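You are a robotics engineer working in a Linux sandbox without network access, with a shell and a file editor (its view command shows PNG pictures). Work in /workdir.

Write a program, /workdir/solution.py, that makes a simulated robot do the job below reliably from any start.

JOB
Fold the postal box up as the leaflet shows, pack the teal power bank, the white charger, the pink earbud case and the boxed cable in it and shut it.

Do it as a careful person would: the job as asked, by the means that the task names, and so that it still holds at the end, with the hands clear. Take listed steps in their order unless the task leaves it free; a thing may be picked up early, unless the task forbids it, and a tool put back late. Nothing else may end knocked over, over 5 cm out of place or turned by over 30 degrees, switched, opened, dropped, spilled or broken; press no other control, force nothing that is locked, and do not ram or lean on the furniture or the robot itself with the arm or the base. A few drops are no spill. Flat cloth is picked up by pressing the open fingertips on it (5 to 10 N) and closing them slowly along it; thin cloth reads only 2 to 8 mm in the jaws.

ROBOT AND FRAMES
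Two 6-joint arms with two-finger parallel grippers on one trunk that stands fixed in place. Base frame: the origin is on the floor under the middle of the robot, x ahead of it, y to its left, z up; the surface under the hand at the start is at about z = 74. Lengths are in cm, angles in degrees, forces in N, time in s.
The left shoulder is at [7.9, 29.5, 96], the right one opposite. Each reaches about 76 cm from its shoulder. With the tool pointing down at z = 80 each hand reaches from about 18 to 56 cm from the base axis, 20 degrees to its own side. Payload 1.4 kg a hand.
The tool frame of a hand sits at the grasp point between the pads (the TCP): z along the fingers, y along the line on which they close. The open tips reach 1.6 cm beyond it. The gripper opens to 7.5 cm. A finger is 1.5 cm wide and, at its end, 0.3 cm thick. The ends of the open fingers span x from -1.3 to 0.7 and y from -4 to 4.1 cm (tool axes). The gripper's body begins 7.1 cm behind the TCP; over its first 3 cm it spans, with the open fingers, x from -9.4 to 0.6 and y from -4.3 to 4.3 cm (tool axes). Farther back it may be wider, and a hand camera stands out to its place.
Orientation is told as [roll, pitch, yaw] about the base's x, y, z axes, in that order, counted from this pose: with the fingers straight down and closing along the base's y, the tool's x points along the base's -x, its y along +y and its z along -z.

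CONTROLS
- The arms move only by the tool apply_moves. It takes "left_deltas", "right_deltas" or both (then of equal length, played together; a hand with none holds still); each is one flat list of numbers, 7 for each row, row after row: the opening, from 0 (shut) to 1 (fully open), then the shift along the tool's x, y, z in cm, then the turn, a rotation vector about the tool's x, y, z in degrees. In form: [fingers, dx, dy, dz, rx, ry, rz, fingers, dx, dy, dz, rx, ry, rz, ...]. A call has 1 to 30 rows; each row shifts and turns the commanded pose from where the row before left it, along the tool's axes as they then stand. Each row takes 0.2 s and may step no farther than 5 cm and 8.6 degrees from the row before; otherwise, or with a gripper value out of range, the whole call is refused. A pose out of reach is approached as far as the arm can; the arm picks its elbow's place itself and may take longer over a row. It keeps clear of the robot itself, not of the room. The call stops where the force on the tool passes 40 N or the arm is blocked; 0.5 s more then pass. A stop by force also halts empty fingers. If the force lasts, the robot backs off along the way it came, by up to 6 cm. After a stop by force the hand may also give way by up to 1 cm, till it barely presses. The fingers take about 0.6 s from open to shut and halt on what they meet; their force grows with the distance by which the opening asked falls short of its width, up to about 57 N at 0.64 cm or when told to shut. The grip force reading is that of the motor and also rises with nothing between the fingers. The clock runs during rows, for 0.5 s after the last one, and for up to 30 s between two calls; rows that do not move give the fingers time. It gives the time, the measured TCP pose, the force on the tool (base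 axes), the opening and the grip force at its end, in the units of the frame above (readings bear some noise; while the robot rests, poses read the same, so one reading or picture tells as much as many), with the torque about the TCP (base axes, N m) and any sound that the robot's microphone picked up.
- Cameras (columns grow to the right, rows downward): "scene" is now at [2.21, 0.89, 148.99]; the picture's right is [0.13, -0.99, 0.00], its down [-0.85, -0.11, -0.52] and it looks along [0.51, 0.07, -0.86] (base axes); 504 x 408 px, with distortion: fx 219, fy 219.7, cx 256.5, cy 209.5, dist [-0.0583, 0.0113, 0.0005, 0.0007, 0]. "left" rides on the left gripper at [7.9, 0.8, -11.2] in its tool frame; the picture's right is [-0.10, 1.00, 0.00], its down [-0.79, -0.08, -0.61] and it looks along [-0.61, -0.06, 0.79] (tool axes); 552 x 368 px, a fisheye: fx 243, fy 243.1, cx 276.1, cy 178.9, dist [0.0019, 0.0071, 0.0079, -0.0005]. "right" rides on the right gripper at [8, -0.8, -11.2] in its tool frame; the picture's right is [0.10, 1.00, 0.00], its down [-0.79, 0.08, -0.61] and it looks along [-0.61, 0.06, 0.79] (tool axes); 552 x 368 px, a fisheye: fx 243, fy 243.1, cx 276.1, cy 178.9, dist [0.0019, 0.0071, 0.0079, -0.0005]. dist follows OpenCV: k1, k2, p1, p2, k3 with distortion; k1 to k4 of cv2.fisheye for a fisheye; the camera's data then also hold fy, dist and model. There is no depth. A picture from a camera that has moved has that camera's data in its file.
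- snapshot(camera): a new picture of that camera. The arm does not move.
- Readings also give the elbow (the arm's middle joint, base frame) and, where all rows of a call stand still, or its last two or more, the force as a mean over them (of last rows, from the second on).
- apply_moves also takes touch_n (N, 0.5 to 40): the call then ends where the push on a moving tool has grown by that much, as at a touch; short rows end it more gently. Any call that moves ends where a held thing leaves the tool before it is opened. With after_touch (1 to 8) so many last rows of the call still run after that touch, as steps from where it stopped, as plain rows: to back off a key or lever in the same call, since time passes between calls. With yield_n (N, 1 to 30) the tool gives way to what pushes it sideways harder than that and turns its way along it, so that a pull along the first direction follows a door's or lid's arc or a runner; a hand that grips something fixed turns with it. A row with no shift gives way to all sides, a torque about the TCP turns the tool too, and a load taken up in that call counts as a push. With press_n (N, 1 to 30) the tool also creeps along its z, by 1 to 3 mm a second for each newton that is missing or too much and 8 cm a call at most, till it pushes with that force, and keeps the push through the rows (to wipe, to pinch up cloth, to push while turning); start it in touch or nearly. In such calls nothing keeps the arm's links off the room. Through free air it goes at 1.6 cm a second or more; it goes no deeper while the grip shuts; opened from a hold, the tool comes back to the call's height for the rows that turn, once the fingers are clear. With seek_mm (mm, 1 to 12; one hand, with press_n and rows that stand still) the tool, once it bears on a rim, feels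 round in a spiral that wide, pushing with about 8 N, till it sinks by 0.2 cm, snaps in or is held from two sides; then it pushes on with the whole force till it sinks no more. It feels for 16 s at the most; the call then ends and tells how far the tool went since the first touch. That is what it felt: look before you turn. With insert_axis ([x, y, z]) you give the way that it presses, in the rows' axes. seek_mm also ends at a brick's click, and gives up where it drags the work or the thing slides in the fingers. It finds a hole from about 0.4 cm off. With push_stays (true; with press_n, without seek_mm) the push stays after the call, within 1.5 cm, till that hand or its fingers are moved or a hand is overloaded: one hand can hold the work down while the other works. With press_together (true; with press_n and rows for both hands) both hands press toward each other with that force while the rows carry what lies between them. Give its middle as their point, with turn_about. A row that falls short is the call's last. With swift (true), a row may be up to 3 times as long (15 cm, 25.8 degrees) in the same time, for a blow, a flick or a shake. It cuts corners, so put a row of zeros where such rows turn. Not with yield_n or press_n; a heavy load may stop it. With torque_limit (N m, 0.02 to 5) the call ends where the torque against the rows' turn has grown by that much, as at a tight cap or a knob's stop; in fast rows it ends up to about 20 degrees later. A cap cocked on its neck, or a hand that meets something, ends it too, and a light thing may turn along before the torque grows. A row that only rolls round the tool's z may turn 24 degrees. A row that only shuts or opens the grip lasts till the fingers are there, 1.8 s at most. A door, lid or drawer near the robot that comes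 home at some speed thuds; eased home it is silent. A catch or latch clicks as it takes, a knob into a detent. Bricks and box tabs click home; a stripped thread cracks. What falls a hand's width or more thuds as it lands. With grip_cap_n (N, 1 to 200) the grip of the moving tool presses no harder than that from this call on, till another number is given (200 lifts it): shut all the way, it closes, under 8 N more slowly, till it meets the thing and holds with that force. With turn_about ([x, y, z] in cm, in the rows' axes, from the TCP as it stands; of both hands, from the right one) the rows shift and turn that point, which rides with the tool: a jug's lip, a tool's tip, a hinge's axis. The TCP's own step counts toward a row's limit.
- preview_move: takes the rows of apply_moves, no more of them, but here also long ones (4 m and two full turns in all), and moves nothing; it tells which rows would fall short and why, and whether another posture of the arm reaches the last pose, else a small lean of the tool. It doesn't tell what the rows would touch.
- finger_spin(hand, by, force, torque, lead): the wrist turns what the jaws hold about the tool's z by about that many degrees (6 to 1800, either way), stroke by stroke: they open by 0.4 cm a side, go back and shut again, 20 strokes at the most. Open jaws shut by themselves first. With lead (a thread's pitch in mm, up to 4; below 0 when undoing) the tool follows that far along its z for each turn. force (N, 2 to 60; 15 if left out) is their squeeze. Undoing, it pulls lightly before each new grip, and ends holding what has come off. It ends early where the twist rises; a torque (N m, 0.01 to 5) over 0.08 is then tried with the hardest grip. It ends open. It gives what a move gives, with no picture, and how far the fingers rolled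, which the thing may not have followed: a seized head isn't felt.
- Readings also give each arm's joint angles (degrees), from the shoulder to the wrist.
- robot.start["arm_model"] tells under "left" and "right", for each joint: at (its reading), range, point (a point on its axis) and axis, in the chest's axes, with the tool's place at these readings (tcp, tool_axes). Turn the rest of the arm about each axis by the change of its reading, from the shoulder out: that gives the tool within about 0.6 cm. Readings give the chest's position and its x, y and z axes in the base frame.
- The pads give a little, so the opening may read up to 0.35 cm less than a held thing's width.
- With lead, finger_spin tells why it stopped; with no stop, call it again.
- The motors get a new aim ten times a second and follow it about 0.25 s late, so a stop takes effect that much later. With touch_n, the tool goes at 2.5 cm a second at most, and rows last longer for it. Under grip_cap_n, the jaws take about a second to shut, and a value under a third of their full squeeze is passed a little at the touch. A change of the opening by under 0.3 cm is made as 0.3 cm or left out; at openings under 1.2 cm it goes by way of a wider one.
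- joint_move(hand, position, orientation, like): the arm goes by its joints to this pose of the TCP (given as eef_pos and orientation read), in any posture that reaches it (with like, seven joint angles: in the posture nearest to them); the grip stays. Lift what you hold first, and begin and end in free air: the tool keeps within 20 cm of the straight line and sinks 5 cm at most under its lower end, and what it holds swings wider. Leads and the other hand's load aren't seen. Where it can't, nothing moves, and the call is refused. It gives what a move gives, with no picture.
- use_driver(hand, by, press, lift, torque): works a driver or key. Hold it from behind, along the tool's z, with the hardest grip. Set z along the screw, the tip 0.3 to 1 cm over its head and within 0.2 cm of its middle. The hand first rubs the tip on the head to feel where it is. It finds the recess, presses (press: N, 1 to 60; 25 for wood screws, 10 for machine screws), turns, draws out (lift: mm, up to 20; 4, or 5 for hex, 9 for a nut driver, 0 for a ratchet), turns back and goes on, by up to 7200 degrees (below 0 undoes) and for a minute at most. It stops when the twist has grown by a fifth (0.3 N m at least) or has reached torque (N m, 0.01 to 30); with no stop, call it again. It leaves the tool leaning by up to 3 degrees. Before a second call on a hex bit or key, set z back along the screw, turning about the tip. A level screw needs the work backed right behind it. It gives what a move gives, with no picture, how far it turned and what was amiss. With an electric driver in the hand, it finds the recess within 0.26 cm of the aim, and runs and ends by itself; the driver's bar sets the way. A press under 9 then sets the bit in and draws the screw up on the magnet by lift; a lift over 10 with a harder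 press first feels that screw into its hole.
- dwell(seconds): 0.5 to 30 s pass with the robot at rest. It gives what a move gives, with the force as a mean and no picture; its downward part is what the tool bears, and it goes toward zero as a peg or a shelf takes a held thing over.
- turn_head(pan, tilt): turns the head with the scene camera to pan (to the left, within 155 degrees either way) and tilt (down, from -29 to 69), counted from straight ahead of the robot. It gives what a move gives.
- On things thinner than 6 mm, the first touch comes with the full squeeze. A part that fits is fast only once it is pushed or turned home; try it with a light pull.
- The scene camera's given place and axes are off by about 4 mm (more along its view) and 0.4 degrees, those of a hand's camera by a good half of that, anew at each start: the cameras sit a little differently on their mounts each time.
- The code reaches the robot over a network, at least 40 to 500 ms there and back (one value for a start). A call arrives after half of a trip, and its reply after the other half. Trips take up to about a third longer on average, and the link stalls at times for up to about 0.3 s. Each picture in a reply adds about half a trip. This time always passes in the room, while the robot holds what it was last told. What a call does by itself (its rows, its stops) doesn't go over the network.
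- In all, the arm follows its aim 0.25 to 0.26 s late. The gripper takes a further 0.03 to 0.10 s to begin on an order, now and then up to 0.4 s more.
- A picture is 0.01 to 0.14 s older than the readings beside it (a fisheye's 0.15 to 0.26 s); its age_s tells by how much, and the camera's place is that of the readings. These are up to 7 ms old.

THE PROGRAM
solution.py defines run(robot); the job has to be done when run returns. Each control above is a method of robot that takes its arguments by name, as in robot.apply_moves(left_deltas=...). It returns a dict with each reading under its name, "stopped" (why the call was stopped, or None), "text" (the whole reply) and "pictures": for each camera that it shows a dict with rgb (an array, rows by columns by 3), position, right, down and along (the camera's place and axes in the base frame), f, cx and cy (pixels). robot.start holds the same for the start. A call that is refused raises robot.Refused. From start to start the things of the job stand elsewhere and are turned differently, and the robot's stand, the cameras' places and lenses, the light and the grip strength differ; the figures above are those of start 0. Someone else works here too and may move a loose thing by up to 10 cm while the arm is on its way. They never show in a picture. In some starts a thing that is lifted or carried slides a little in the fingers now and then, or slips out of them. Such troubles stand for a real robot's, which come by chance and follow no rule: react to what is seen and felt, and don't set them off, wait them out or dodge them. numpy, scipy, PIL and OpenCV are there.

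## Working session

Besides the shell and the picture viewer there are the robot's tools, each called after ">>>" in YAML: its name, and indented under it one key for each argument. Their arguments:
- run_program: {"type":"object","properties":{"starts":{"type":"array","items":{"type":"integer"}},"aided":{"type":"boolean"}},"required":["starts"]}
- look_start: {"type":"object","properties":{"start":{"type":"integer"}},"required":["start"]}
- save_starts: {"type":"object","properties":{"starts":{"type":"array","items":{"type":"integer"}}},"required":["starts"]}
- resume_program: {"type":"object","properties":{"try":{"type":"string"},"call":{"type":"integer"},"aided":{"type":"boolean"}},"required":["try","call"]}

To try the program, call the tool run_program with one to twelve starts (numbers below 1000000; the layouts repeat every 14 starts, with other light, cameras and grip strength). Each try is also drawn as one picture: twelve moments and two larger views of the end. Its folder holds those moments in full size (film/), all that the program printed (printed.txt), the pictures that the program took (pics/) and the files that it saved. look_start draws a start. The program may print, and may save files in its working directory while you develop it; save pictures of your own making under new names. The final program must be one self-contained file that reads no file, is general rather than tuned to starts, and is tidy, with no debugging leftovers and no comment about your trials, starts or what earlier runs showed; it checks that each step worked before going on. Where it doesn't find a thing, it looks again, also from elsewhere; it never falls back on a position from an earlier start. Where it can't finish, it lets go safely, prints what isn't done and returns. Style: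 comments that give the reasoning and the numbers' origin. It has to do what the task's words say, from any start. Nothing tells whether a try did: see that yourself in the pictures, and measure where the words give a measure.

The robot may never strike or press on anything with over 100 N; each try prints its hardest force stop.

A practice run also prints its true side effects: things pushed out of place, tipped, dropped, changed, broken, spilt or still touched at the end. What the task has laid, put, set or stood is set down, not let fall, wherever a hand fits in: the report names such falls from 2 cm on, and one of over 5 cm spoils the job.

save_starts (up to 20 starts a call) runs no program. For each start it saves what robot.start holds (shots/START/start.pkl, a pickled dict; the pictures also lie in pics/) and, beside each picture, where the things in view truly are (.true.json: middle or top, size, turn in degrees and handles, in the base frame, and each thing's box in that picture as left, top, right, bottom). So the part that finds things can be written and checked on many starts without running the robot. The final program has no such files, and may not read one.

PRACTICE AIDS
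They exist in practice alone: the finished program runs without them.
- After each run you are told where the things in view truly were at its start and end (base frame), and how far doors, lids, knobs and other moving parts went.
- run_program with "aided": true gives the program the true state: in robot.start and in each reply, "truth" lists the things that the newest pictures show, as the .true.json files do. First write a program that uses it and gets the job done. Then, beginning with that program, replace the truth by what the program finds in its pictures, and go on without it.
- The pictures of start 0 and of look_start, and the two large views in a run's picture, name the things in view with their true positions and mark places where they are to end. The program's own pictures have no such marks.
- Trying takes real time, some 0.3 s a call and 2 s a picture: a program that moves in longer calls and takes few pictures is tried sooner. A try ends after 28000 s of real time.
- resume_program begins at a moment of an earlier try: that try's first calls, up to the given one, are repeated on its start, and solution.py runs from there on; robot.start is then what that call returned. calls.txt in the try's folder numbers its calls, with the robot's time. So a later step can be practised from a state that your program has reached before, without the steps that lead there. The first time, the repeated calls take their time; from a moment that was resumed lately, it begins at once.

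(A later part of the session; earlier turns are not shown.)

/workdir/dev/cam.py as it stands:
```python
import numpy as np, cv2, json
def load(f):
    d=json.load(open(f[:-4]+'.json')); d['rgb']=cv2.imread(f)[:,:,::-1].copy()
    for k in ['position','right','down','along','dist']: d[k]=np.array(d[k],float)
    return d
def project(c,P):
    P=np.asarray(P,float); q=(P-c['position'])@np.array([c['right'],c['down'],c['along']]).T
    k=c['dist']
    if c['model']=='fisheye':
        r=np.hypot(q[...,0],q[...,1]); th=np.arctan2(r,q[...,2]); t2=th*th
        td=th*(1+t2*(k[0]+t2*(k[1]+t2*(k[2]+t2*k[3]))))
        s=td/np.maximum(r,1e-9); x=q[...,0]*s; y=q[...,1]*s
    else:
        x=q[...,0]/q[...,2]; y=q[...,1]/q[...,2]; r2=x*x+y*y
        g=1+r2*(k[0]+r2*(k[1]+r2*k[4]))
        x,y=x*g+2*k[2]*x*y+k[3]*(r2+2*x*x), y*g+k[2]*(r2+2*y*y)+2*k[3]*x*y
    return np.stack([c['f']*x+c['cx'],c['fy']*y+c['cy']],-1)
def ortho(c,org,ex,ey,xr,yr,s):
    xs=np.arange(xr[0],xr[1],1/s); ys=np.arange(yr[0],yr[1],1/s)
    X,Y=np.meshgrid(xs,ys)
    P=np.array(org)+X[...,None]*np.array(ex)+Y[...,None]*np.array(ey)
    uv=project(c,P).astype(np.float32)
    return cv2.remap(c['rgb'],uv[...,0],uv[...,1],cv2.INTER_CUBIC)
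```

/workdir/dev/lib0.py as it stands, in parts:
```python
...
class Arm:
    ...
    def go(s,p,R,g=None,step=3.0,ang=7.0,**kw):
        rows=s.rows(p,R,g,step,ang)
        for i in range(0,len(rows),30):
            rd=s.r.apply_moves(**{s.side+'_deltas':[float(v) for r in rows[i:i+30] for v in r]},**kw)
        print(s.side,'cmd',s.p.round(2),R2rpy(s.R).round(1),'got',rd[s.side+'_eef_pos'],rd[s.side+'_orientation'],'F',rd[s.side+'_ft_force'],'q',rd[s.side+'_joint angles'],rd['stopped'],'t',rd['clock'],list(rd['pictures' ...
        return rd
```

View /workdir/tmp/l1.png

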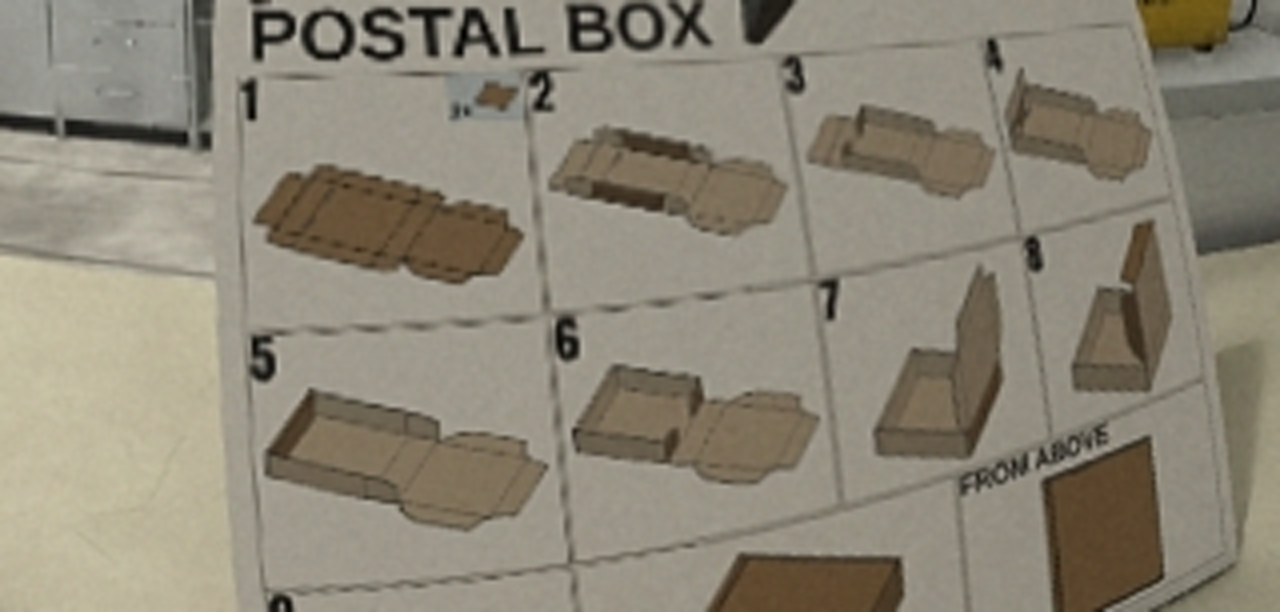

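View /workdir/tmp/o.png

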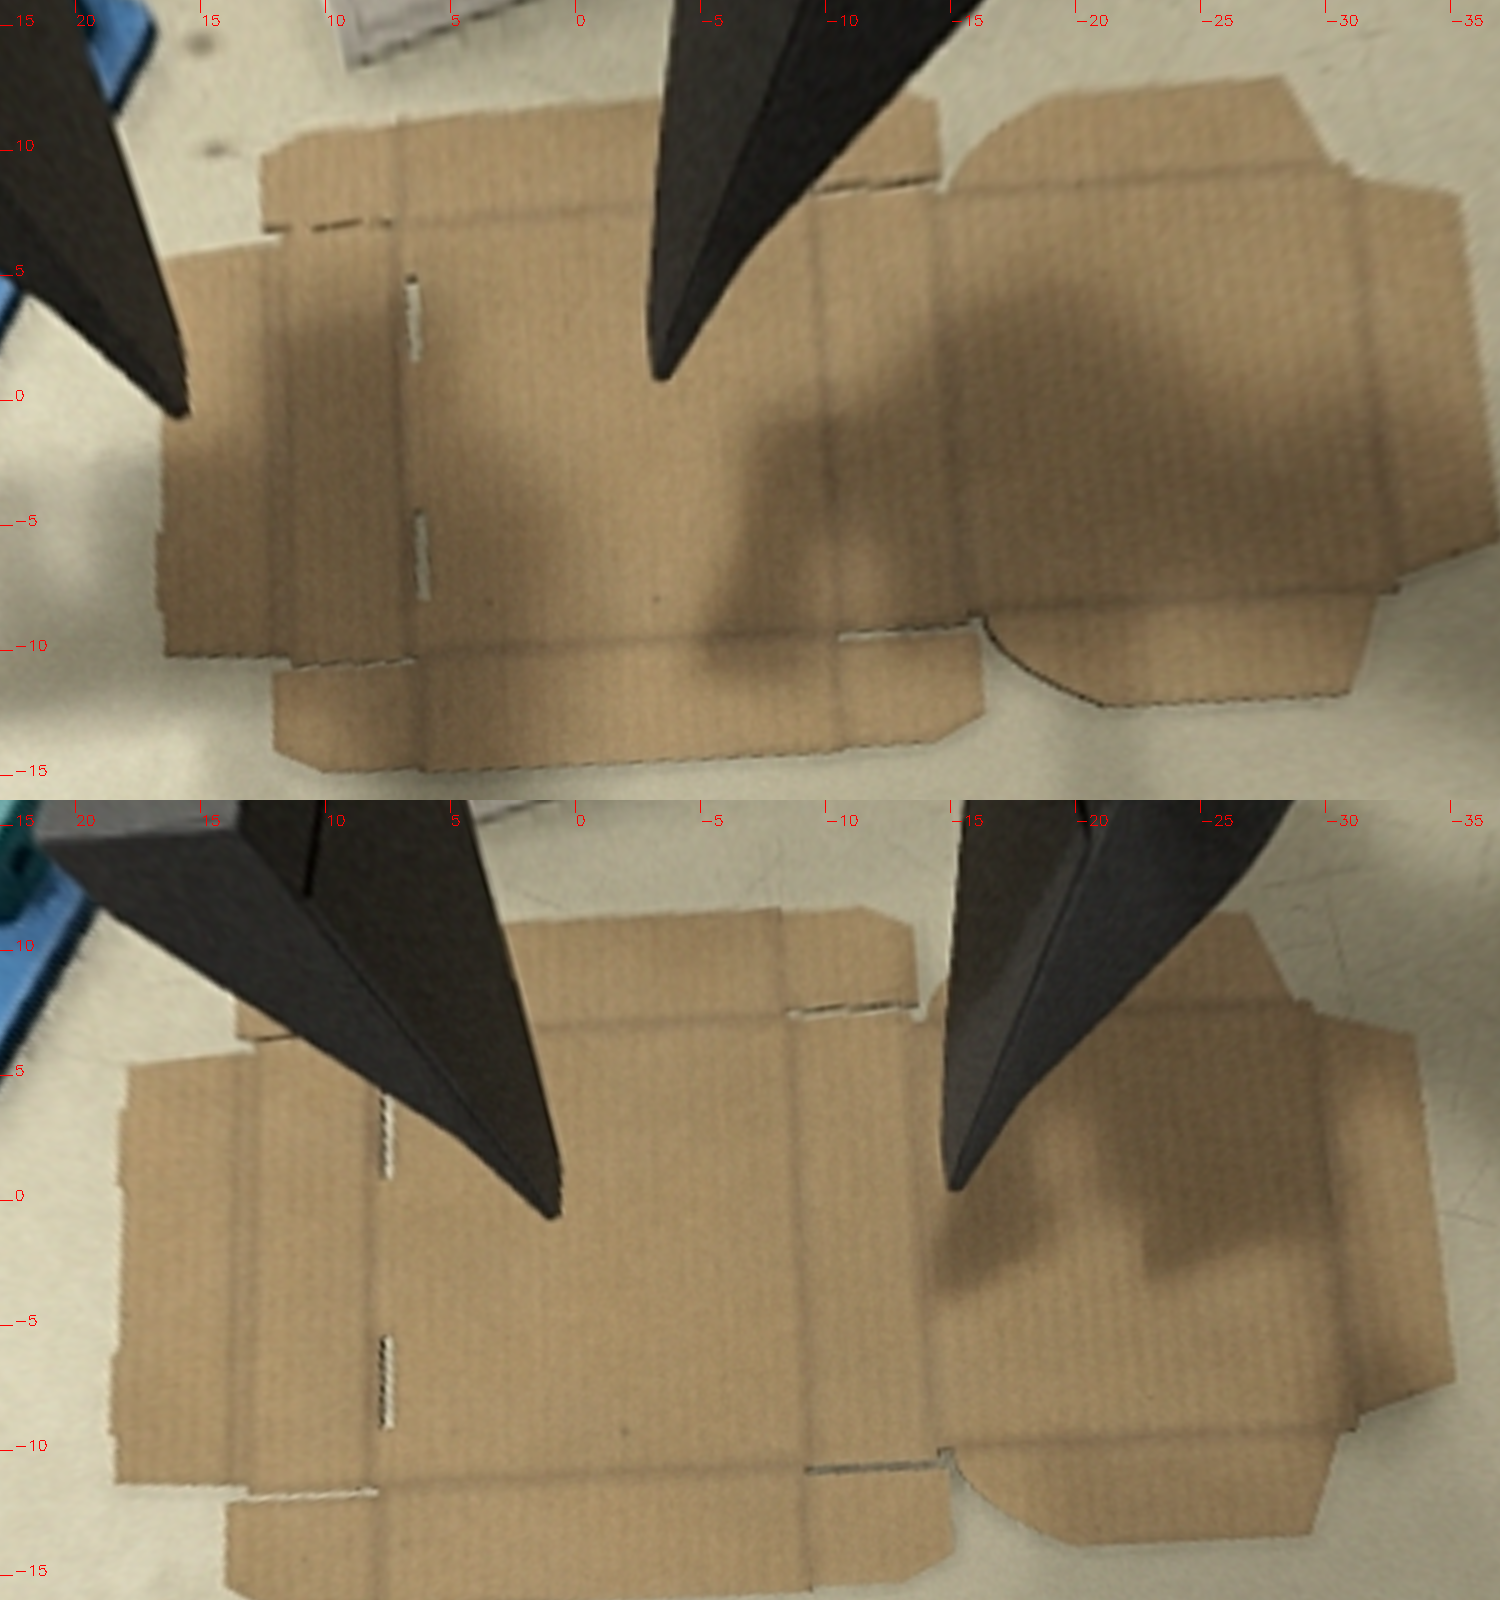

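```bash
cd /workdir; cat > dev/dims.py <<'EOF'
import json, numpy as np, pickle, collections
acc=collections.defaultdict(list)
for i in range(14):
    seen={}
    for c in ['scene','left','right']:
        for t in json.load(open(f'shots/{i}/pics/000_{c}.true.json'))['things']:
            seen[t['name']]=t
    b=seen['postal box']; a=np.radians(b['yaw']-180)
    l=seen.get('postal box left side'); r=seen.get('postal box right side')
    M=np.array([[np.cos(a),np.sin(a)],[-np.sin(a),np.cos(a)]])
    for n,t in seen.items():
        if n.startswith('postal box'):
            for k in ['centre','pivot','top']:
                if k in t: acc[n,k].append(M@(np.array(t[k][:2])-b['centre'][:2]))
            if 'handles' in t: acc[n,'h'].append(M@(np.array(t['handles'][0][:2])-b['centre'][:2]))
        elif 'leaflet' in n: print(i,t)
for k,v in sorted(acc.items()): print(k,len(v),np.mean(v,0).round(2),np.std(v,0).round(2))
d=pickle.load(open('shots/0/start.pkl','rb'))
for i in [0,1,5]:
    d=pickle.load(open(f'shots/{i}/start.pkl','rb'))
    for s in ['left','right']:
        m=d['arm_model'][s]; P=np.array(m['point']); 
        print(i,s,[round(float(np.linalg.norm(P[j+1]-P[j])),2) for j in range(6)],np.linalg.norm(P[6]-m['tcp']).round(2), d['pictures']['right']['f'], d['pictures']['scene']['f'])
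EOF
python3 dev/dims.py
python3 -c "
import sys; sys.path.insert(0,'dev')
from cam import *
ims=[]
for i in range(14):
    c=load(f'shots/{i}/pics/000_scene.png')
    im=ortho(c,[0,0,74],[0,-1,0],[-1,0,0],(-50,70),(-90,0),4)
    for x in range(10,90,10): cv2.line(im,(0,(90-x)*4),(480,(90-x)*4),(255,0,0) if x==30 else (255,255,255),1) if x in(30,50) else None
    cv2.line(im,(200,0),(200,360),(255,255,255),1)
    for y in (80,320): cv2.circle(im,(y,336),4,(255,0,0),-1)
    cv2.putText(im,str(i),(5,25),0,0.9,(255,255,0),2)
    ims.append(im)
ims+=[ims[0]*0]*2
cv2.imwrite('tmp/o.png',np.vstack([np.hstack(ims[r*4:r*4+4]) for r in range(4)])[:,:,::-1])
"
```

```text
('postal box', 'centre') 14 [0. 0.] [0. 0.]
('postal box back wall', 'centre') 14 [  0.   -11.09] [0.07 0.05]
('postal box back wall', 'pivot') 14 [-0.   -8.68] [0.06 0.03]
('postal box front wall', 'centre') 14 [-0.   11.06] [0.07 0.04]
('postal box front wall', 'pivot') 14 [0.   8.64] [0.07 0.04]
('postal box inner wall', 'centre') 14 [-0.   16.51] [0.08 0.03]
('postal box inner wall', 'h') 14 [-0.   18.05] [0.09 0.05]
('postal box inner wall', 'pivot') 14 [ 0.   14.12] [0.08 0.04]
('postal box inside', 'top') 14 [-0.01 -0.18] [0.05 0.03]
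('postal box left back ear', 'centre') 3 [ 11.57 -10.99] [0.05 0.01]
('postal box left back ear', 'h') 3 [ 10.62 -13.05] [0.03 0.06]
('postal box left back ear', 'pivot') 3 [11.68 -8.29] [0.03 0.04]
('postal box left front ear', 'centre') 8 [11.53 11.24] [0.07 0.07]
('postal box left front ear', 'h') 8 [10.54 13.51] [0.07 0.03]
('postal box left front ear', 'pivot') 8 [11.6   8.31] [0.04 0.04]
('postal box left side', 'centre') 12 [11.56 -0.02] [0.05 0.04]
('postal box left side', 'pivot') 12 [ 9.14 -0.03] [0.03 0.05]
('postal box lid', 'centre') 4 [ -0.1  -21.63] [0.12 0.05]
('postal box lid', 'pivot') 4 [ -0.07 -13.49] [0.1  0.04]
('postal box right back ear', 'centre') 14 [-11.54 -11.04] [0.05 0.08]
('postal box right back ear', 'h') 14 [-11.13 -13.09] [0.08 0.07]
('postal box right back ear', 'pivot') 14 [-11.62  -8.33] [0.07 0.07]
('postal box right front ear', 'centre') 14 [-11.56  11.23] [0.06 0.07]
('postal box right front ear', 'h') 14 [-11.13  13.52] [0.07 0.07]
('postal box right front ear', 'pivot') 14 [-11.63   8.31] [0.07 0.08]
('postal box right lid wing', 'centre') 7 [-10.58 -21.94] [0.14 0.08]
('postal box right lid wing', 'h') 7 [-11.93 -23.04] [0.12 0.07]
('postal box right lid wing', 'pivot') 7 [ -8.74 -21.64] [0.12 0.06]
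('postal box right side', 'centre') 14 [-1.157e+01 -1.000e-02] [0.04 0.07]
('postal box right side', 'pivot') 14 [-9.15 -0.  ] [0.05 0.07]
('postal box wall top', 'centre') 14 [-1.00e-02  1.38e+01] [0.09 0.02]
('postal box wall top', 'pivot') 14 [ 0.   13.44] [0.06 0.04]
0 left [4.55, 0.0, 26.4, 25.22, 8.39, 5.3] 13.81 243.0 219.0
0 right [4.55, 0.0, 26.4, 25.23, 8.39, 5.29] 13.82 243.0 219.0
1 left [4.55, 0.0, 26.4, 25.22, 8.39, 5.3] 13.82 243.0 239.8
1 right [4.55, 0.0, 26.4, 25.22, 8.39, 5.3] 13.82 243.0 239.8
5 left [4.55, 0.0, 26.4, 25.22, 8.38, 5.3] 13.81 243.0 244.2
5 right [4.55, 0.0, 26.4, 25.22, 8.39, 5.29] 13.82 243.0 244.2
```

View /workdir/tmp/o.png

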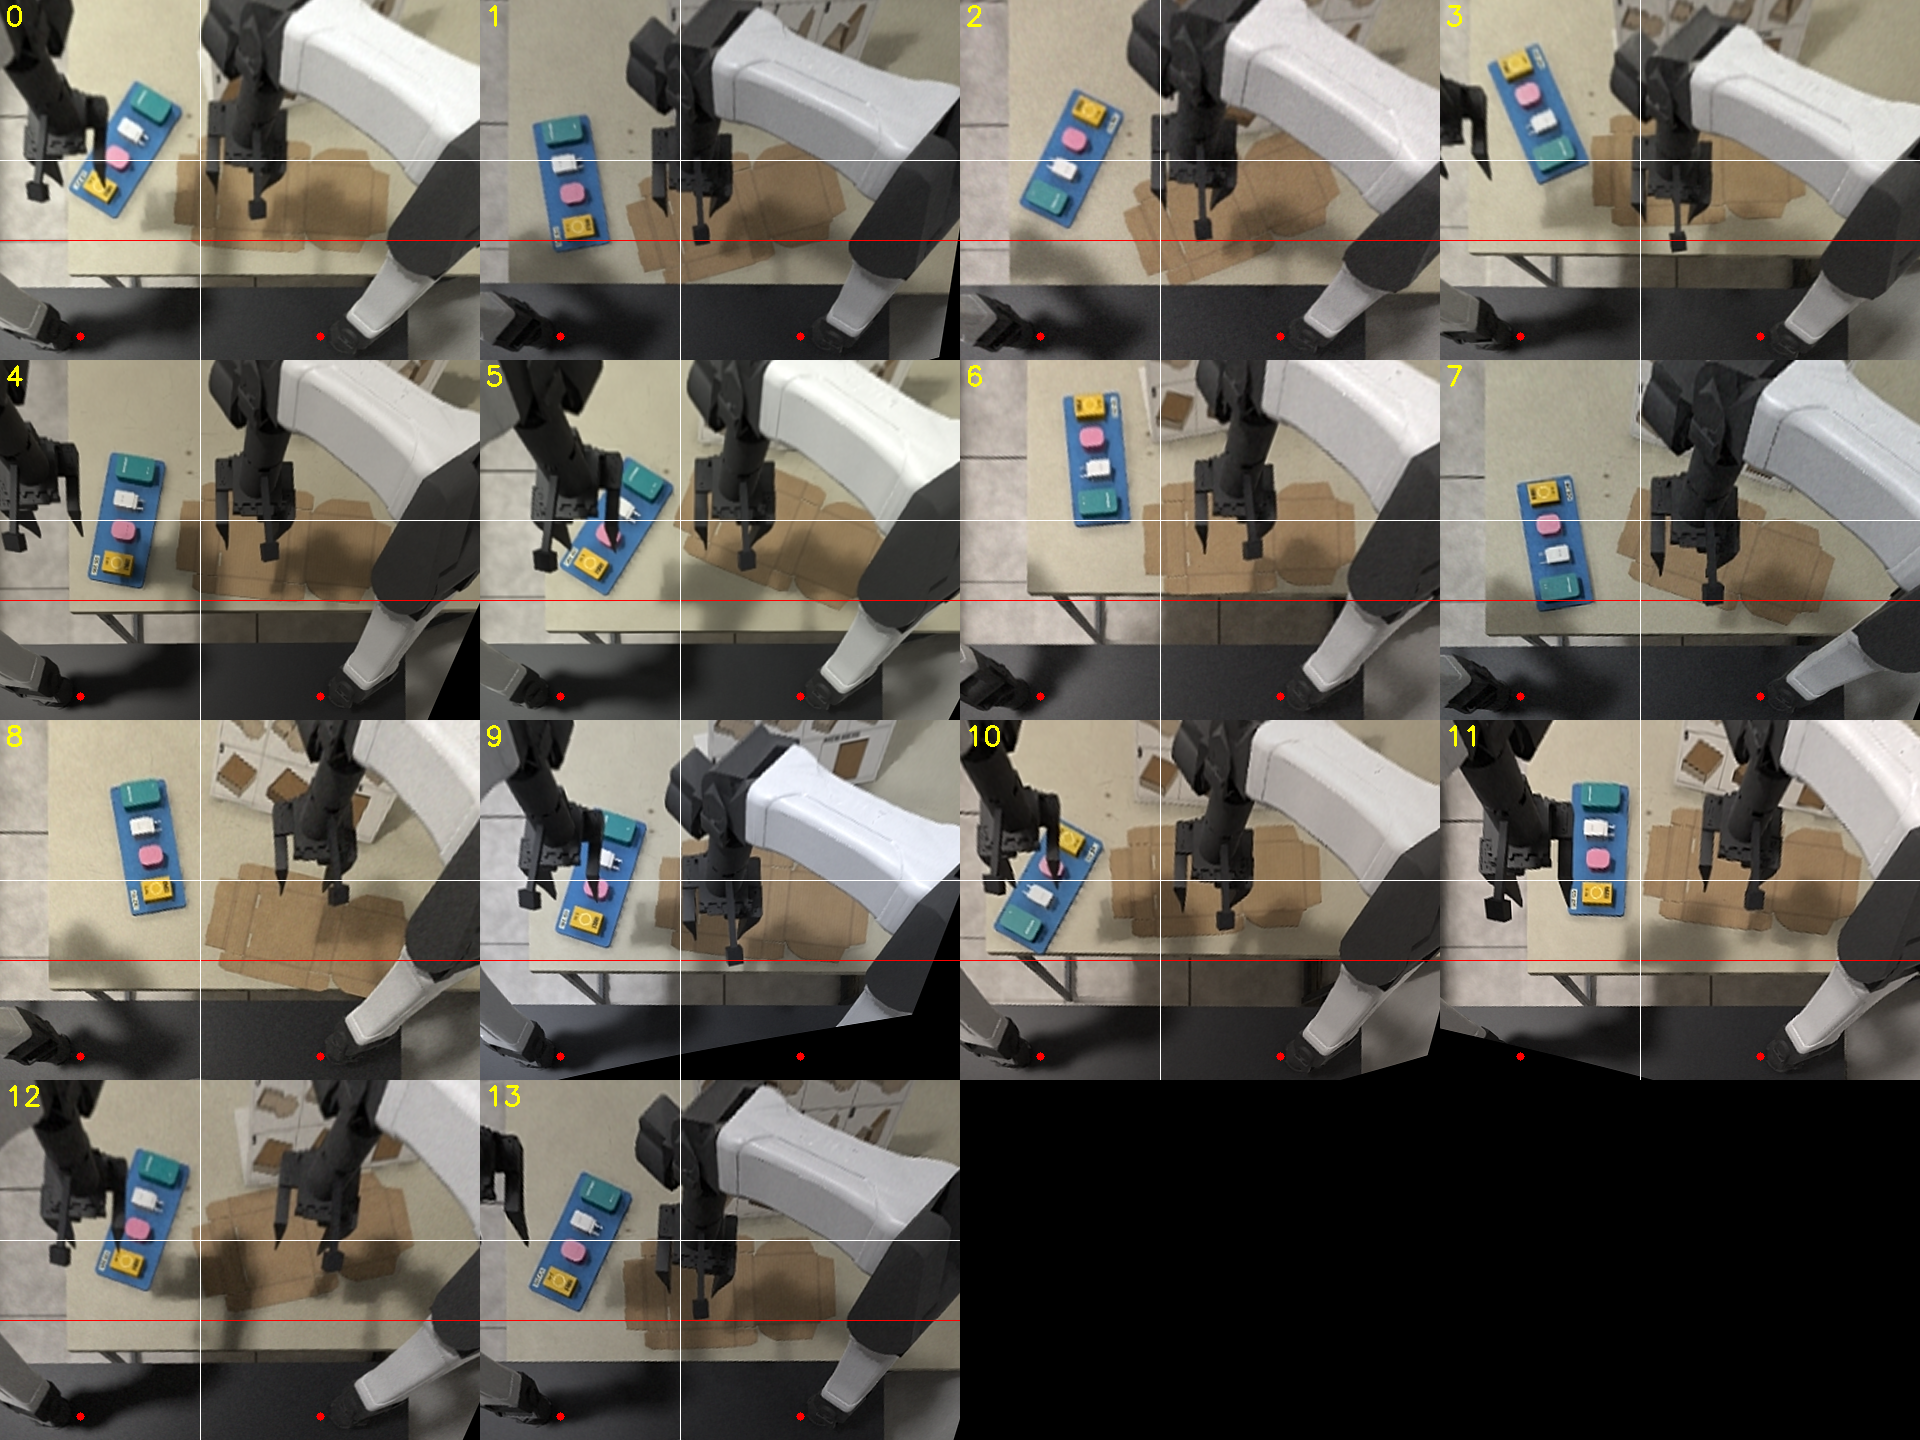

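```bash
cd /workdir; cat > dev/kin.py <<'EOF'
import numpy as np
from scipy.spatial.transform import Rotation as Rot
R0=np.diag([-1.,1.,-1.])
def rpy2R(o): return Rot.from_euler('xyz',o,degrees=True).as_matrix()@R0
def R2rpy(R): return Rot.from_matrix(R@R0).as_euler('xyz',degrees=True)
LO=np.array([-148,-88,14,-88,2,-118.]); HI=np.array([173,118,175,88,178,118.])
def ik(side,p,R):
    """joint angles as read, and the reach left (cm)"""
    sg=1 if side=='right' else -1
    z=R[:,2]; W=np.asarray(p,float)-16.66*z-np.array([6,-30*sg,96])
    a=np.arctan2(W[1],W[0]); r=np.array([np.cos(a),np.sin(a),0]); t=np.array([-r[1],r[0],0])
    pit=np.arctan2(z@r,z[2])%(2*np.pi); lat=np.arcsin(np.clip(z@t,-1,1))
    x=W@r-2-7.38*np.sin(pit); h=W[2]-7.38*np.cos(pit)
    D=np.hypot(x,h); l1,l2=26.4,25.22
    el=np.arccos(np.clip((D*D-l1*l1-l2*l2)/(2*l1*l2),-1,1))
    q2=np.arctan2(x,h)-np.arctan2(l2*np.sin(el),l1+l2*np.cos(el))
    q3=np.degrees(el)+13.75; q2=np.degrees(q2); q4=np.degrees(pit)-q2-q3
    n=np.cos(pit)*r-np.sin(pit)*np.array([0,0,1.])
    q6=np.degrees(np.arctan2(n@R[:,1],n@R[:,0]))
    return np.array([sg*np.degrees(a),q2,q3,q4,90-sg*np.degrees(lat),sg*q6]), l1+l2-D
def margin(side,p,R):
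    q,left=ik(side,p,R)
    return min(np.min(q-LO),np.min(HI-q)) if left>0 else left*5
EOF
python3 -c "
import sys; sys.path.insert(0,'dev')
from kin import *
for s,p,o,q in [('right',[60.16,-12.54,80.99],[0.1,-33.2,-13.7],[21.0,58.0,59.9,33.8,108.1,30.0]),('right',[38.54,-4.69,85.86],[0.5,16.0,0.4],[31.4,60.5,45.9,87.1,81.4,30.0]),('left',[24.94,45.09,100.05],[0.5,-0.1,0.3],[-32.7,1.0,98.9,79.7,90.4,-32.4]),('left',[33.36,21.42,95.25],[0.2,-0.4,-0.3],[15.3,12.4,97.0,70.3,90.3,15.0])]:
    print(ik(s,p,rpy2R(o))[0].round(1),q)
for s,p,o in [('left',[36,6,93],[0,-45,-90]),('right',[36,-8,92],[0,0,0]),('right',[36,-8,92],[0,0,90]),('right',[36,-8,92],[0,0,-80])]:
    print(ik(s,p,rpy2R(o)))
"
```

```text
[ 23.4  52.7  75.7  24.  109.2 -32.3] [21.0, 58.0, 59.9, 33.8, 108.1, 30.0]
[ 34.2  48.4  65.6  79.2  80.8 -32.8] [31.4, 60.5, 45.9, 87.1, 81.4, 30.0]
[-38.3  -6.7 106.2  80.1  90.3  38. ] [-32.7, 1.0, 98.9, 79.7, 90.4, -32.4]
[ 17.6   3.3 107.5  68.9  90.3 -17.3] [15.3, 12.4, 97.0, 70.3, 90.3, 15.0]
(array([ 22.16205221,  10.38639165, 117.42350894,  31.52224527,
        49.09049633,  60.05644346]), np.float64(19.710297193646554))
(array([ 36.25383774,  23.06477463,  90.38602902,  66.54919635,
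        90.        , -36.25383774]), np.float64(11.113296874491326))
(array([36.25383774, 23.06477463, 90.38602902, 66.54919635, 90.        ,
       53.74616226]), np.float64(11.113296874491326))
(array([  36.25383774,   23.06477463,   90.38602902,   66.54919635,
         90.        , -116.25383774]), np.float64(11.113296874491326))
```

```bash
cd /workdir; sed -i 's/W=np.asarray(p,float)-16.66\*z-/W=np.asarray(p,float)-16.63*z-4.4*R[:,0]-/; s/sg\*q6\]/-sg*q6]/' dev/kin.py
python3 -c "
import sys; sys.path.insert(0,'dev')
from kin import *
for s,p,o,q in [('right',[60.16,-12.54,80.99],[0.1,-33.2,-13.7],[21.0,58.0,59.9,33.8,108.1,30.0]),('right',[38.54,-4.69,85.86],[0.5,16.0,0.4],[31.4,60.5,45.9,87.1,81.4,30.0]),('left',[24.94,45.09,100.05],[0.5,-0.1,0.3],[-32.7,1.0,98.9,79.7,90.4,-32.4]),('left',[33.36,21.42,95.25],[0.2,-0.4,-0.3],[15.3,12.4,97.0,70.3,90.3,15.0])]:
    print(ik(s,p,rpy2R(o))[0].round(1),q)
for s,p,o in [('left',[36,6,93],[0,-45,-90]),('right',[36,-8,92],[0,0,0]),('right',[36,-8,92],[0,0,90]),('right',[36,-8,92],[0,0,-80])]:
    print(ik(s,p,rpy2R(o)))
"
```

```text
[ 21.   58.   59.9  33.7 108.1  30. ] [21.0, 58.0, 59.9, 33.8, 108.1, 30.0]
[31.4 60.5 45.9 87.1 81.4 30. ] [31.4, 60.5, 45.9, 87.1, 81.4, 30.0]
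[-32.7   1.1  98.9  79.7  90.4 -32.4] [-32.7, 1.0, 98.9, 79.7, 90.4, -32.4]
[15.3 12.4 97.  70.2 90.3 15. ] [15.3, 12.4, 97.0, 70.3, 90.3, 15.0]
(array([ 27.10046686,   9.89565605, 110.96651969,  34.6460843 ,
        50.98875627, -54.10658329]), np.float64(17.477185827152766))
(array([32.60033357, 31.36469115, 78.14779933, 70.48750952, 90.        ,
       32.60033357]), np.float64(7.934455238735495))
(array([ 41.34777722,  29.30668385,  81.30045705,  69.3928591 ,
        90.        , -48.65222278]), np.float64(8.707156092043121))
(array([ 29.86742188,  19.32631174,  95.63236194,  65.04132633,
        90.        , 109.86742188]), np.float64(12.619479950964418))
```

```bash
cd /workdir; cat dev/lib0.py > solution.py; cat >> solution.py <<'EOF'
def run(robot):
    L=Arm(robot,'left'); R=Arm(robot,'right')
    R.go([36,-14,90],rpy2R([0,0,0]),g=1)
    L.go([38,4,96],rpy2R([0,-55,-90]))
    robot.snapshot(camera='left')
    R.go([36,-14,90],rpy2R([0,0,0]),g=0)
    robot.dwell(seconds=1)
    robot.snapshot(camera='left')
    robot.snapshot(camera='right')
    R.go([36,-16,90],rpy2R([0,0,-90]),g=0)
    robot.snapshot(camera='left')
    R.go([36,-16,90],rpy2R([0,0,-90]),g=1)
    robot.dwell(seconds=1)
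    robot.snapshot(camera='left')
    R.go([36,-18,90],rpy2R([0,0,90]),g=1)
    robot.snapshot(camera='left')
EOF
```

```text
(no output)
```

>>> run_program:
  starts: [0]

```text
start 0: the program ran to its end; ended at 21 s after 14 calls; force stops 0; side effects: none; picture: runs/004_start0/film.png
truly, at the start (base frame, cm): postal box middle [42.1, -12.9, 74.1], turned 176.0 degrees; teal power bank middle [62.7, 11.8, 75.7], turned 148.0 degrees; postal box inside top [42.0, -13.1, 74.3], turned 176.0 degrees; white charger middle [55.9, 16.0, 75.7], turned 148.0 degrees; pink earbud case middle [49.6, 20.0, 75.7], turned 148.0 degrees; boxed cable middle [42.8, 24.2, 75.6], turned 148.0 degrees; postal box right side middle [30.5, -12.1, 74.1], turned to 0.0 degrees (shut 90.0, open 0.0); postal box right front ear middle [31.3, -0.9, 74.1], turned to -0.0 degrees (shut 90.0, open 0.0); postal box front wall middle [42.8, -1.8, 74.1], turned to -0.0 degrees (shut 90.0, open 0.0); postal box wall top middle [43.0, 0.9, 74.1], turned to -0.0 degrees (shut 90.0, open 0.0); postal box inner wall middle [43.2, 3.6, 74.1], turned to 0.0 degrees (shut 90.0, open 0.0); postal box right back ear middle [29.8, -23.1, 74.1], turned to 0.0 degrees (shut 90.0, open 0.0); postal box back wall middle [41.3, -23.9, 74.1], turned to -0.0 degrees (shut 90.0, open 0.0); work tray middle [52.9, 18.4, 74.3], turned 148.0 degrees; postal box left side middle [53.6, -13.7, 74.1], turned to 0.0 degrees (shut 90.0, open 0.0); postal box left front ear middle [54.4, -2.5, 74.1], turned to -0.0 degrees (shut 90.0, open 0.0)
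truly, at the end (base frame, cm): postal box middle [42.1, -12.9, 74.1], turned 176.0 degrees; teal power bank middle [62.7, 11.8, 75.7], turned 148.0 degrees; postal box inside top [42.0, -13.1, 74.3], turned 176.0 degrees; white charger middle [55.9, 16.0, 75.7], turned 148.0 degrees; pink earbud case middle [49.6, 20.0, 75.7], turned 148.0 degrees; boxed cable middle [42.8, 24.2, 75.6], turned 148.0 degrees; postal box right side middle [30.5, -12.1, 74.1], turned to 0.0 degrees (shut 90.0, open 0.0); postal box right back ear middle [29.8, -23.1, 74.1], turned to 0.0 degrees (shut 90.0, open 0.0); postal box back wall middle [41.3, -23.9, 74.1], turned to -0.0 degrees (shut 90.0, open 0.0); postal box inner wall middle [43.2, 3.6, 74.1], turned to 0.0 degrees (shut 90.0, open 0.0); postal box wall top middle [43.0, 0.9, 74.1], turned to -0.0 degrees (shut 90.0, open 0.0); postal box front wall middle [42.8, -1.8, 74.1], turned to -0.0 degrees (shut 90.0, open 0.0); postal box right front ear middle [31.3, -0.9, 74.1], turned to -0.0 degrees (shut 90.0, open 0.0); postal box right lid wing middle [30.0, -34.0, 74.1], turned to 0.0 degrees (shut 90.0, open 0.0); postal box lid middle [40.5, -34.5, 74.1], turned to 0.0 degrees (shut 90.0, open 0.0); postal box left side middle [53.6, -13.7, 74.1], turned to 0.0 degrees (shut 90.0, open 0.0)
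truly, parts that move: postal box right side turns from 90 (shut) to 0 (open) degrees: 0 at the start, 0 to 0 on the way, 0 at the end; postal box right front ear turns from 90 (shut) to 0 (open) degrees: -0 at the start, -0 to -0 on the way, -0 at the end; postal box front wall turns from 90 (shut) to 0 (open) degrees: -0 at the start, -0 to -0 on the way, -0 at the end; postal box wall top turns from 90 (shut) to 0 (open) degrees: -0 at the start, -0 to -0 on the way, -0 at the end; postal box inner wall turns from 90 (shut) to 0 (open) degrees: 0 at the start, 0 to 0 on the way, 0 at the end; postal box right back ear turns from 90 (shut) to 0 (open) degrees: 0 at the start, 0 to 0 on the way, 0 at the end; postal box back wall turns from 90 (shut) to 0 (open) degrees: -0 at the start, -0 to -0 on the way, -0 at the end; postal box left side turns from 90 (shut) to 0 (open) degrees: 0 at the start, 0 to 0 on the way, 0 at the end
right cmd [ 36. -14.  90.] [-0.  0. -0.] got [35.86, -14.02, 90.25] [0.1, 0.0, -0.3] F [0.1, 1.1, 0.7] q [24.9, 25.1, 0.0, 91.6, 63.2, 89.9, 25.2] None t 1.2 []
left cmd [38.  4. 96.] [  0. -55. -90.] got [37.9, 4.14, 95.97] [-0.9, -54.4, -88.8] F [-0.7, 0.5, 0.3] q [25.0, 11.1, 0.0, 107.2, 31.1, 42.6, -50.6] None t 4.8 []
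right cmd [ 36. -14.  90.] [0. 0. 0.] got [35.93, -14.06, 90.18] [0.1, 0.1, -0.2] F [0.3, 0.1, 0.2] q [24.9, 25.3, 0.0, 91.5, 63.3, 89.9, 25.1] None t 6.2 []
right cmd [ 36. -16.  90.] [  0.   0. -90.] got [35.98, -15.98, 89.95] [-0.3, -0.1, -89.4] F [0.7, 0.4, 0.2] q [17.8, 12.4, 0.0, 109.3, 58.6, 90.0, 107.2] None t 11.3 []
right cmd [ 36. -16.  90.] [  0.   0. -90.] got [35.96, -15.97, 90.03] [-0.1, -0.1, -89.7] F [-0.7, 0.0, -0.3] q [17.8, 12.1, 0.0, 109.5, 58.5, 90.0, 107.5] None t 12.9 []
right cmd [ 36. -18.  90.] [ 0.  0. 90.] got [35.92, -18.0, 89.95] [0.2, 0.0, 89.6] F [0.8, 0.2, 1.1] q [28.6, 17.8, 0.0, 102.5, 60.0, 89.9, -60.9] None t 20.5 []
```

```bash
cd /workdir; ls runs/004_start0/pics/*.png; python3 -c "
import sys,glob; sys.path.insert(0,'dev')
from cam import *
fs=sorted(glob.glob('runs/004_start0/pics/*_left.png'))[1:]
ims=[]
for f,y in zip(fs,[-10.3,-14,-16,-16,-18]):
    c=load(f)
    im=ortho(c,[36,y,90],[-1,0,0],[0,0,-1],(-12,12),(-18,4),25)
    for k in range(-10,12,2):
        cv2.line(im,((k+12)*25,535),((k+12)*25,550),(255,0,0),1); cv2.putText(im,str(k),((k+12)*25-8,530),0,0.4,(255,0,0))
    for k in range(-16,4,2):
        cv2.line(im,(0,(k+18)*25),(15,(k+18)*25),(255,0,0),1); cv2.putText(im,str(k),(17,(k+18)*25+4),0,0.4,(255,0,0))
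    im=(255*(im/255.)**0.6).astype(np.uint8)
    ims.append(im)
r=load(glob.glob('runs/004_start0/pics/*_right.png')[0] if 0 else sorted(glob.glob('runs/004_start0/pics/*_right.png'))[1])['rgb']
ims.append(cv2.resize(r[:,75:476],(600,550)))
cv2.imwrite('tmp/o.png',np.vstack([np.hstack(ims[:3]),np.hstack(ims[3:])])[:,:,::-1])
"
```

```text
runs/004_start0/pics/000_left.png
runs/004_start0/pics/000_right.png
runs/004_start0/pics/000_scene.png
runs/004_start0/pics/003_left.png
runs/004_start0/pics/007_left.png
runs/004_start0/pics/008_right.png
runs/004_start0/pics/011_left.png
runs/004_start0/pics/014_left.png
runs/004_start0/pics/017_left.png
```

View /workdir/tmp/o.png

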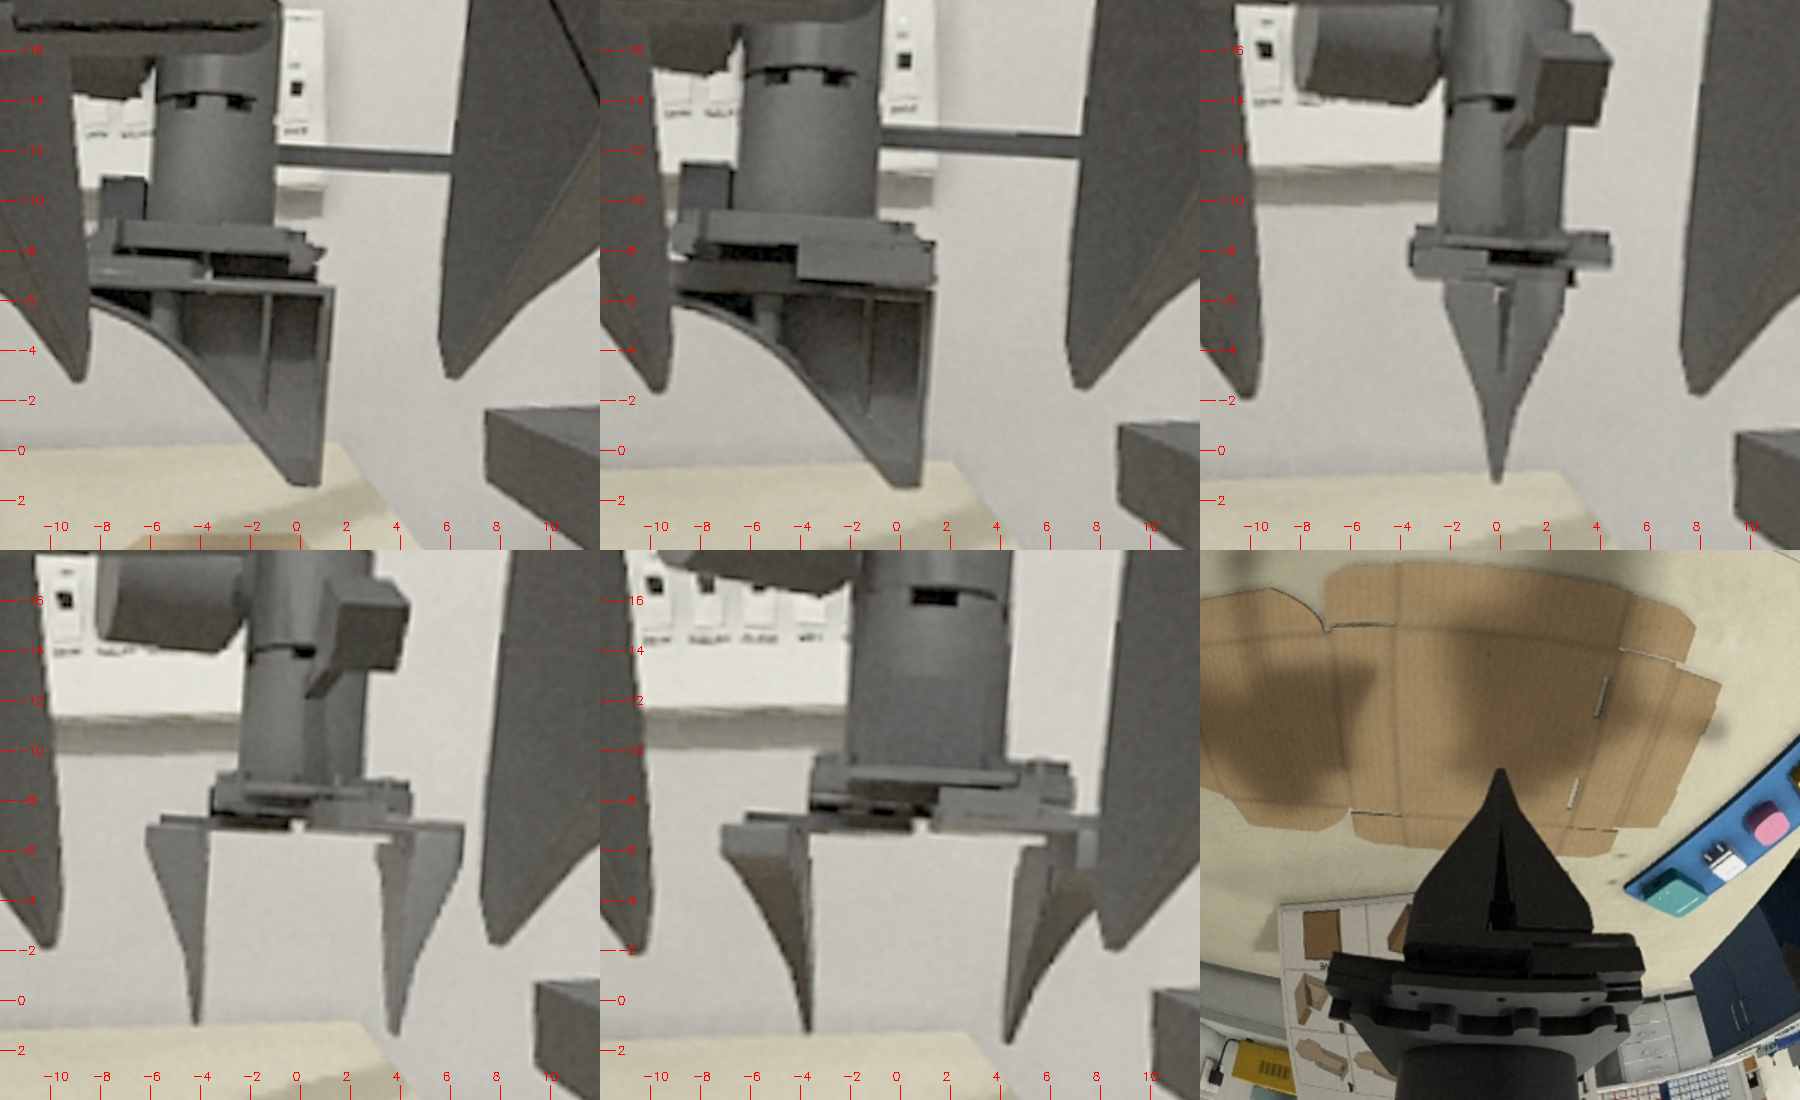

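```bash
cd /workdir; cat dev/kin.py > dev/lib1.py; cat >> dev/lib1.py <<'EOF'
import cv2, pickle, time
SIDES=('left','right')
def rot(axis,deg):
    a=np.asarray(axis,float); return Rot.from_rotvec(a/np.linalg.norm(a)*np.radians(deg)).as_matrix()
TIP=np.array([0,0,1.6])
class Bot:
    def __init__(s,robot):
        s.r=robot; s.rd=robot.start; s.cmd={}; s.g={}
        for h in SIDES:
            s.sync(h); s.g[h]=float(np.clip(s.rd[h+'_gripper_width']/7.5,0,1))
        s.truth={}; s.note(s.rd)
    def note(s,rd):
        s.rd=rd
        for t in rd.get('truth',[]) if not isinstance(rd.get('truth'),dict) else rd['truth']['things']: s.truth[t['name'].replace('postal box ','')]=t
    def read(s,h): return np.array(s.rd[h+'_eef_pos'],float), rpy2R(s.rd[h+'_orientation'])
    def sync(s,h): s.cmd[h]=s.read(h)
    def box(s):
        b=s.truth['postal box']; s.O=np.array([b['centre'][0],b['centre'][1],74.]); s.B=rot([0,0,1],b['yaw']-180)
    def W(s,tip,R,off=TIP):
        R=s.B@R
        return s.O+s.B@np.asarray(tip,float)-R@off, R
    def tip(s,h,off=TIP):
        p,R=s.read(h); return s.B.T@(p+R@off-s.O)
    def move(s,step=3.,ang=7.,tag='',still=0,**kw):
        paths={h:kw.pop(h) for h in SIDES if h in kw}
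        paths={h:(w if isinstance(w,list) else [w]) for h,w in paths.items()}
        rows={h:[] for h in paths}; poses={h:[] for h in paths}
        for k in range(max(len(w) for w in paths.values())):
            n=1; seg={}
            for h,w in paths.items():
                wp=w[min(k,len(w)-1)]; p,R=s.cmd[h]
                if len(wp)>2: s.g[h]=wp[2]
                rv=Rot.from_matrix(R.T@wp[1]).as_rotvec(); d=wp[0]-p; seg[h]=(d,rv)
                n=max(n,int(np.ceil(max(np.linalg.norm(d)/step,np.degrees(np.linalg.norm(rv))/ang)-1e-6)))
            for h,(d,rv) in seg.items():
                dR=Rot.from_rotvec(rv/n).as_matrix()
                for i in range(n):
                    p,R=s.cmd[h]; rows[h].append([s.g[h],*(R.T@d/n),*np.degrees(rv/n)])
                    s.cmd[h]=(p+d/n,R@dR); poses[h].append(s.cmd[h])
        for h in paths:
            m=min(margin(h,*q) for q in poses[h])
            if m<1: print('!! reach',tag,h,round(m,1))
            rows[h]+=[[s.g[h],0,0,0,0,0,0]]*still
        N=len(next(iter(rows.values())))
        for i in range(0,N,30):
            rd=s.r.apply_moves(**{h+'_deltas':[float(v) for r in rows[h][i:i+30] for v in r] for h in rows},**kw)
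            s.note(rd)
            if rd['stopped']:
                for h in paths: s.sync(h)
                break
        if tag or rd['stopped']: s.log(tag,paths)
        return rd
    def log(s,tag,hs=SIDES):
        rd=s.rd; out=f"{tag} t={rd['clock']}"
        for h in hs:
            p,R=s.cmd[h]
            out+=f" | {h[0]} cmd {(s.B.T@(p+R@TIP-s.O)).round(2)} tip {s.tip(h).round(2)} F {rd[h+'_ft_force']} w {rd[h+'_gripper_width']}"
        extra=[l for l in rd['text'].split('\n') if 'sound' in l or 'hear' in l or 'short' in l]
        print(out,rd['stopped'] or '',*extra)
    def angles(s,tag='',cam=None):
        if cam: s.note(s.r.snapshot(camera=cam))
        b=s.truth['postal box']
        print('   ',tag,'box',b['centre'],b['yaw'],'tilt',b['tilt'],{n.replace('right','R').replace('left','L'):t['now'] for n,t in s.truth.items() if 'now' in t and abs(t['now'])>0.4})
EOF
cat dev/lib1.py > solution.py; cat >> solution.py <<'EOF'
def run(robot):
    b=Bot(robot); b.box()
    RL=rot([1,0,0],-35)@rpy2R([0,0,-90])
    RR=rot([0,1,0],-20)@rpy2R([0,0,90])
    b.move(left=(*b.W([0,5,8],RL),0),right=(*b.W([-15,-3,8],RR),0),tag='over')
    b.move(left=b.W([0,5,1.5],RL),right=b.W([-15,-3,1.5],RR),tag='low')
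    rd=b.move(left=b.W([0,5,-1],RL),step=0.3,touch_n=4,tag='touchL'); print(rd['text'][:300])
    p,R=b.cmd['left']
    for k in range(3):
        p=p-[0,0,0.3]; b.move(left=(p,R),still=3,tag='press')
    rd=b.move(right=b.W([-15,-3,-1],RR),step=0.3,touch_n=3,tag='touchR')
    z=b.tip('right')[2]
    b.angles('before','right')
    b.move(right=b.W([-14.4,-3,z],RR),step=0.2,tag='in')
    b.move(right=b.W([-14.0,-3,z],RR),step=0.2,tag='in')
    b.move(right=b.W([-13.6,-3,z],RR),step=0.2,tag='in')
    b.angles('pushed','right')
    for a in [5,10,20,30,45]:
        t=np.radians(a)
        b.move(right=b.W([-9.15-4.4*np.cos(t),-3,z+4.4*np.sin(t)],RR),step=0.2,tag=f'arc{a}')
        b.angles('')
    b.angles('pushed','right')
    b.move(right=b.W([-16,-3,4],RR),step=1,tag=f'off')
    b.angles('off','right')
EOF
```

```text
(no output)
```

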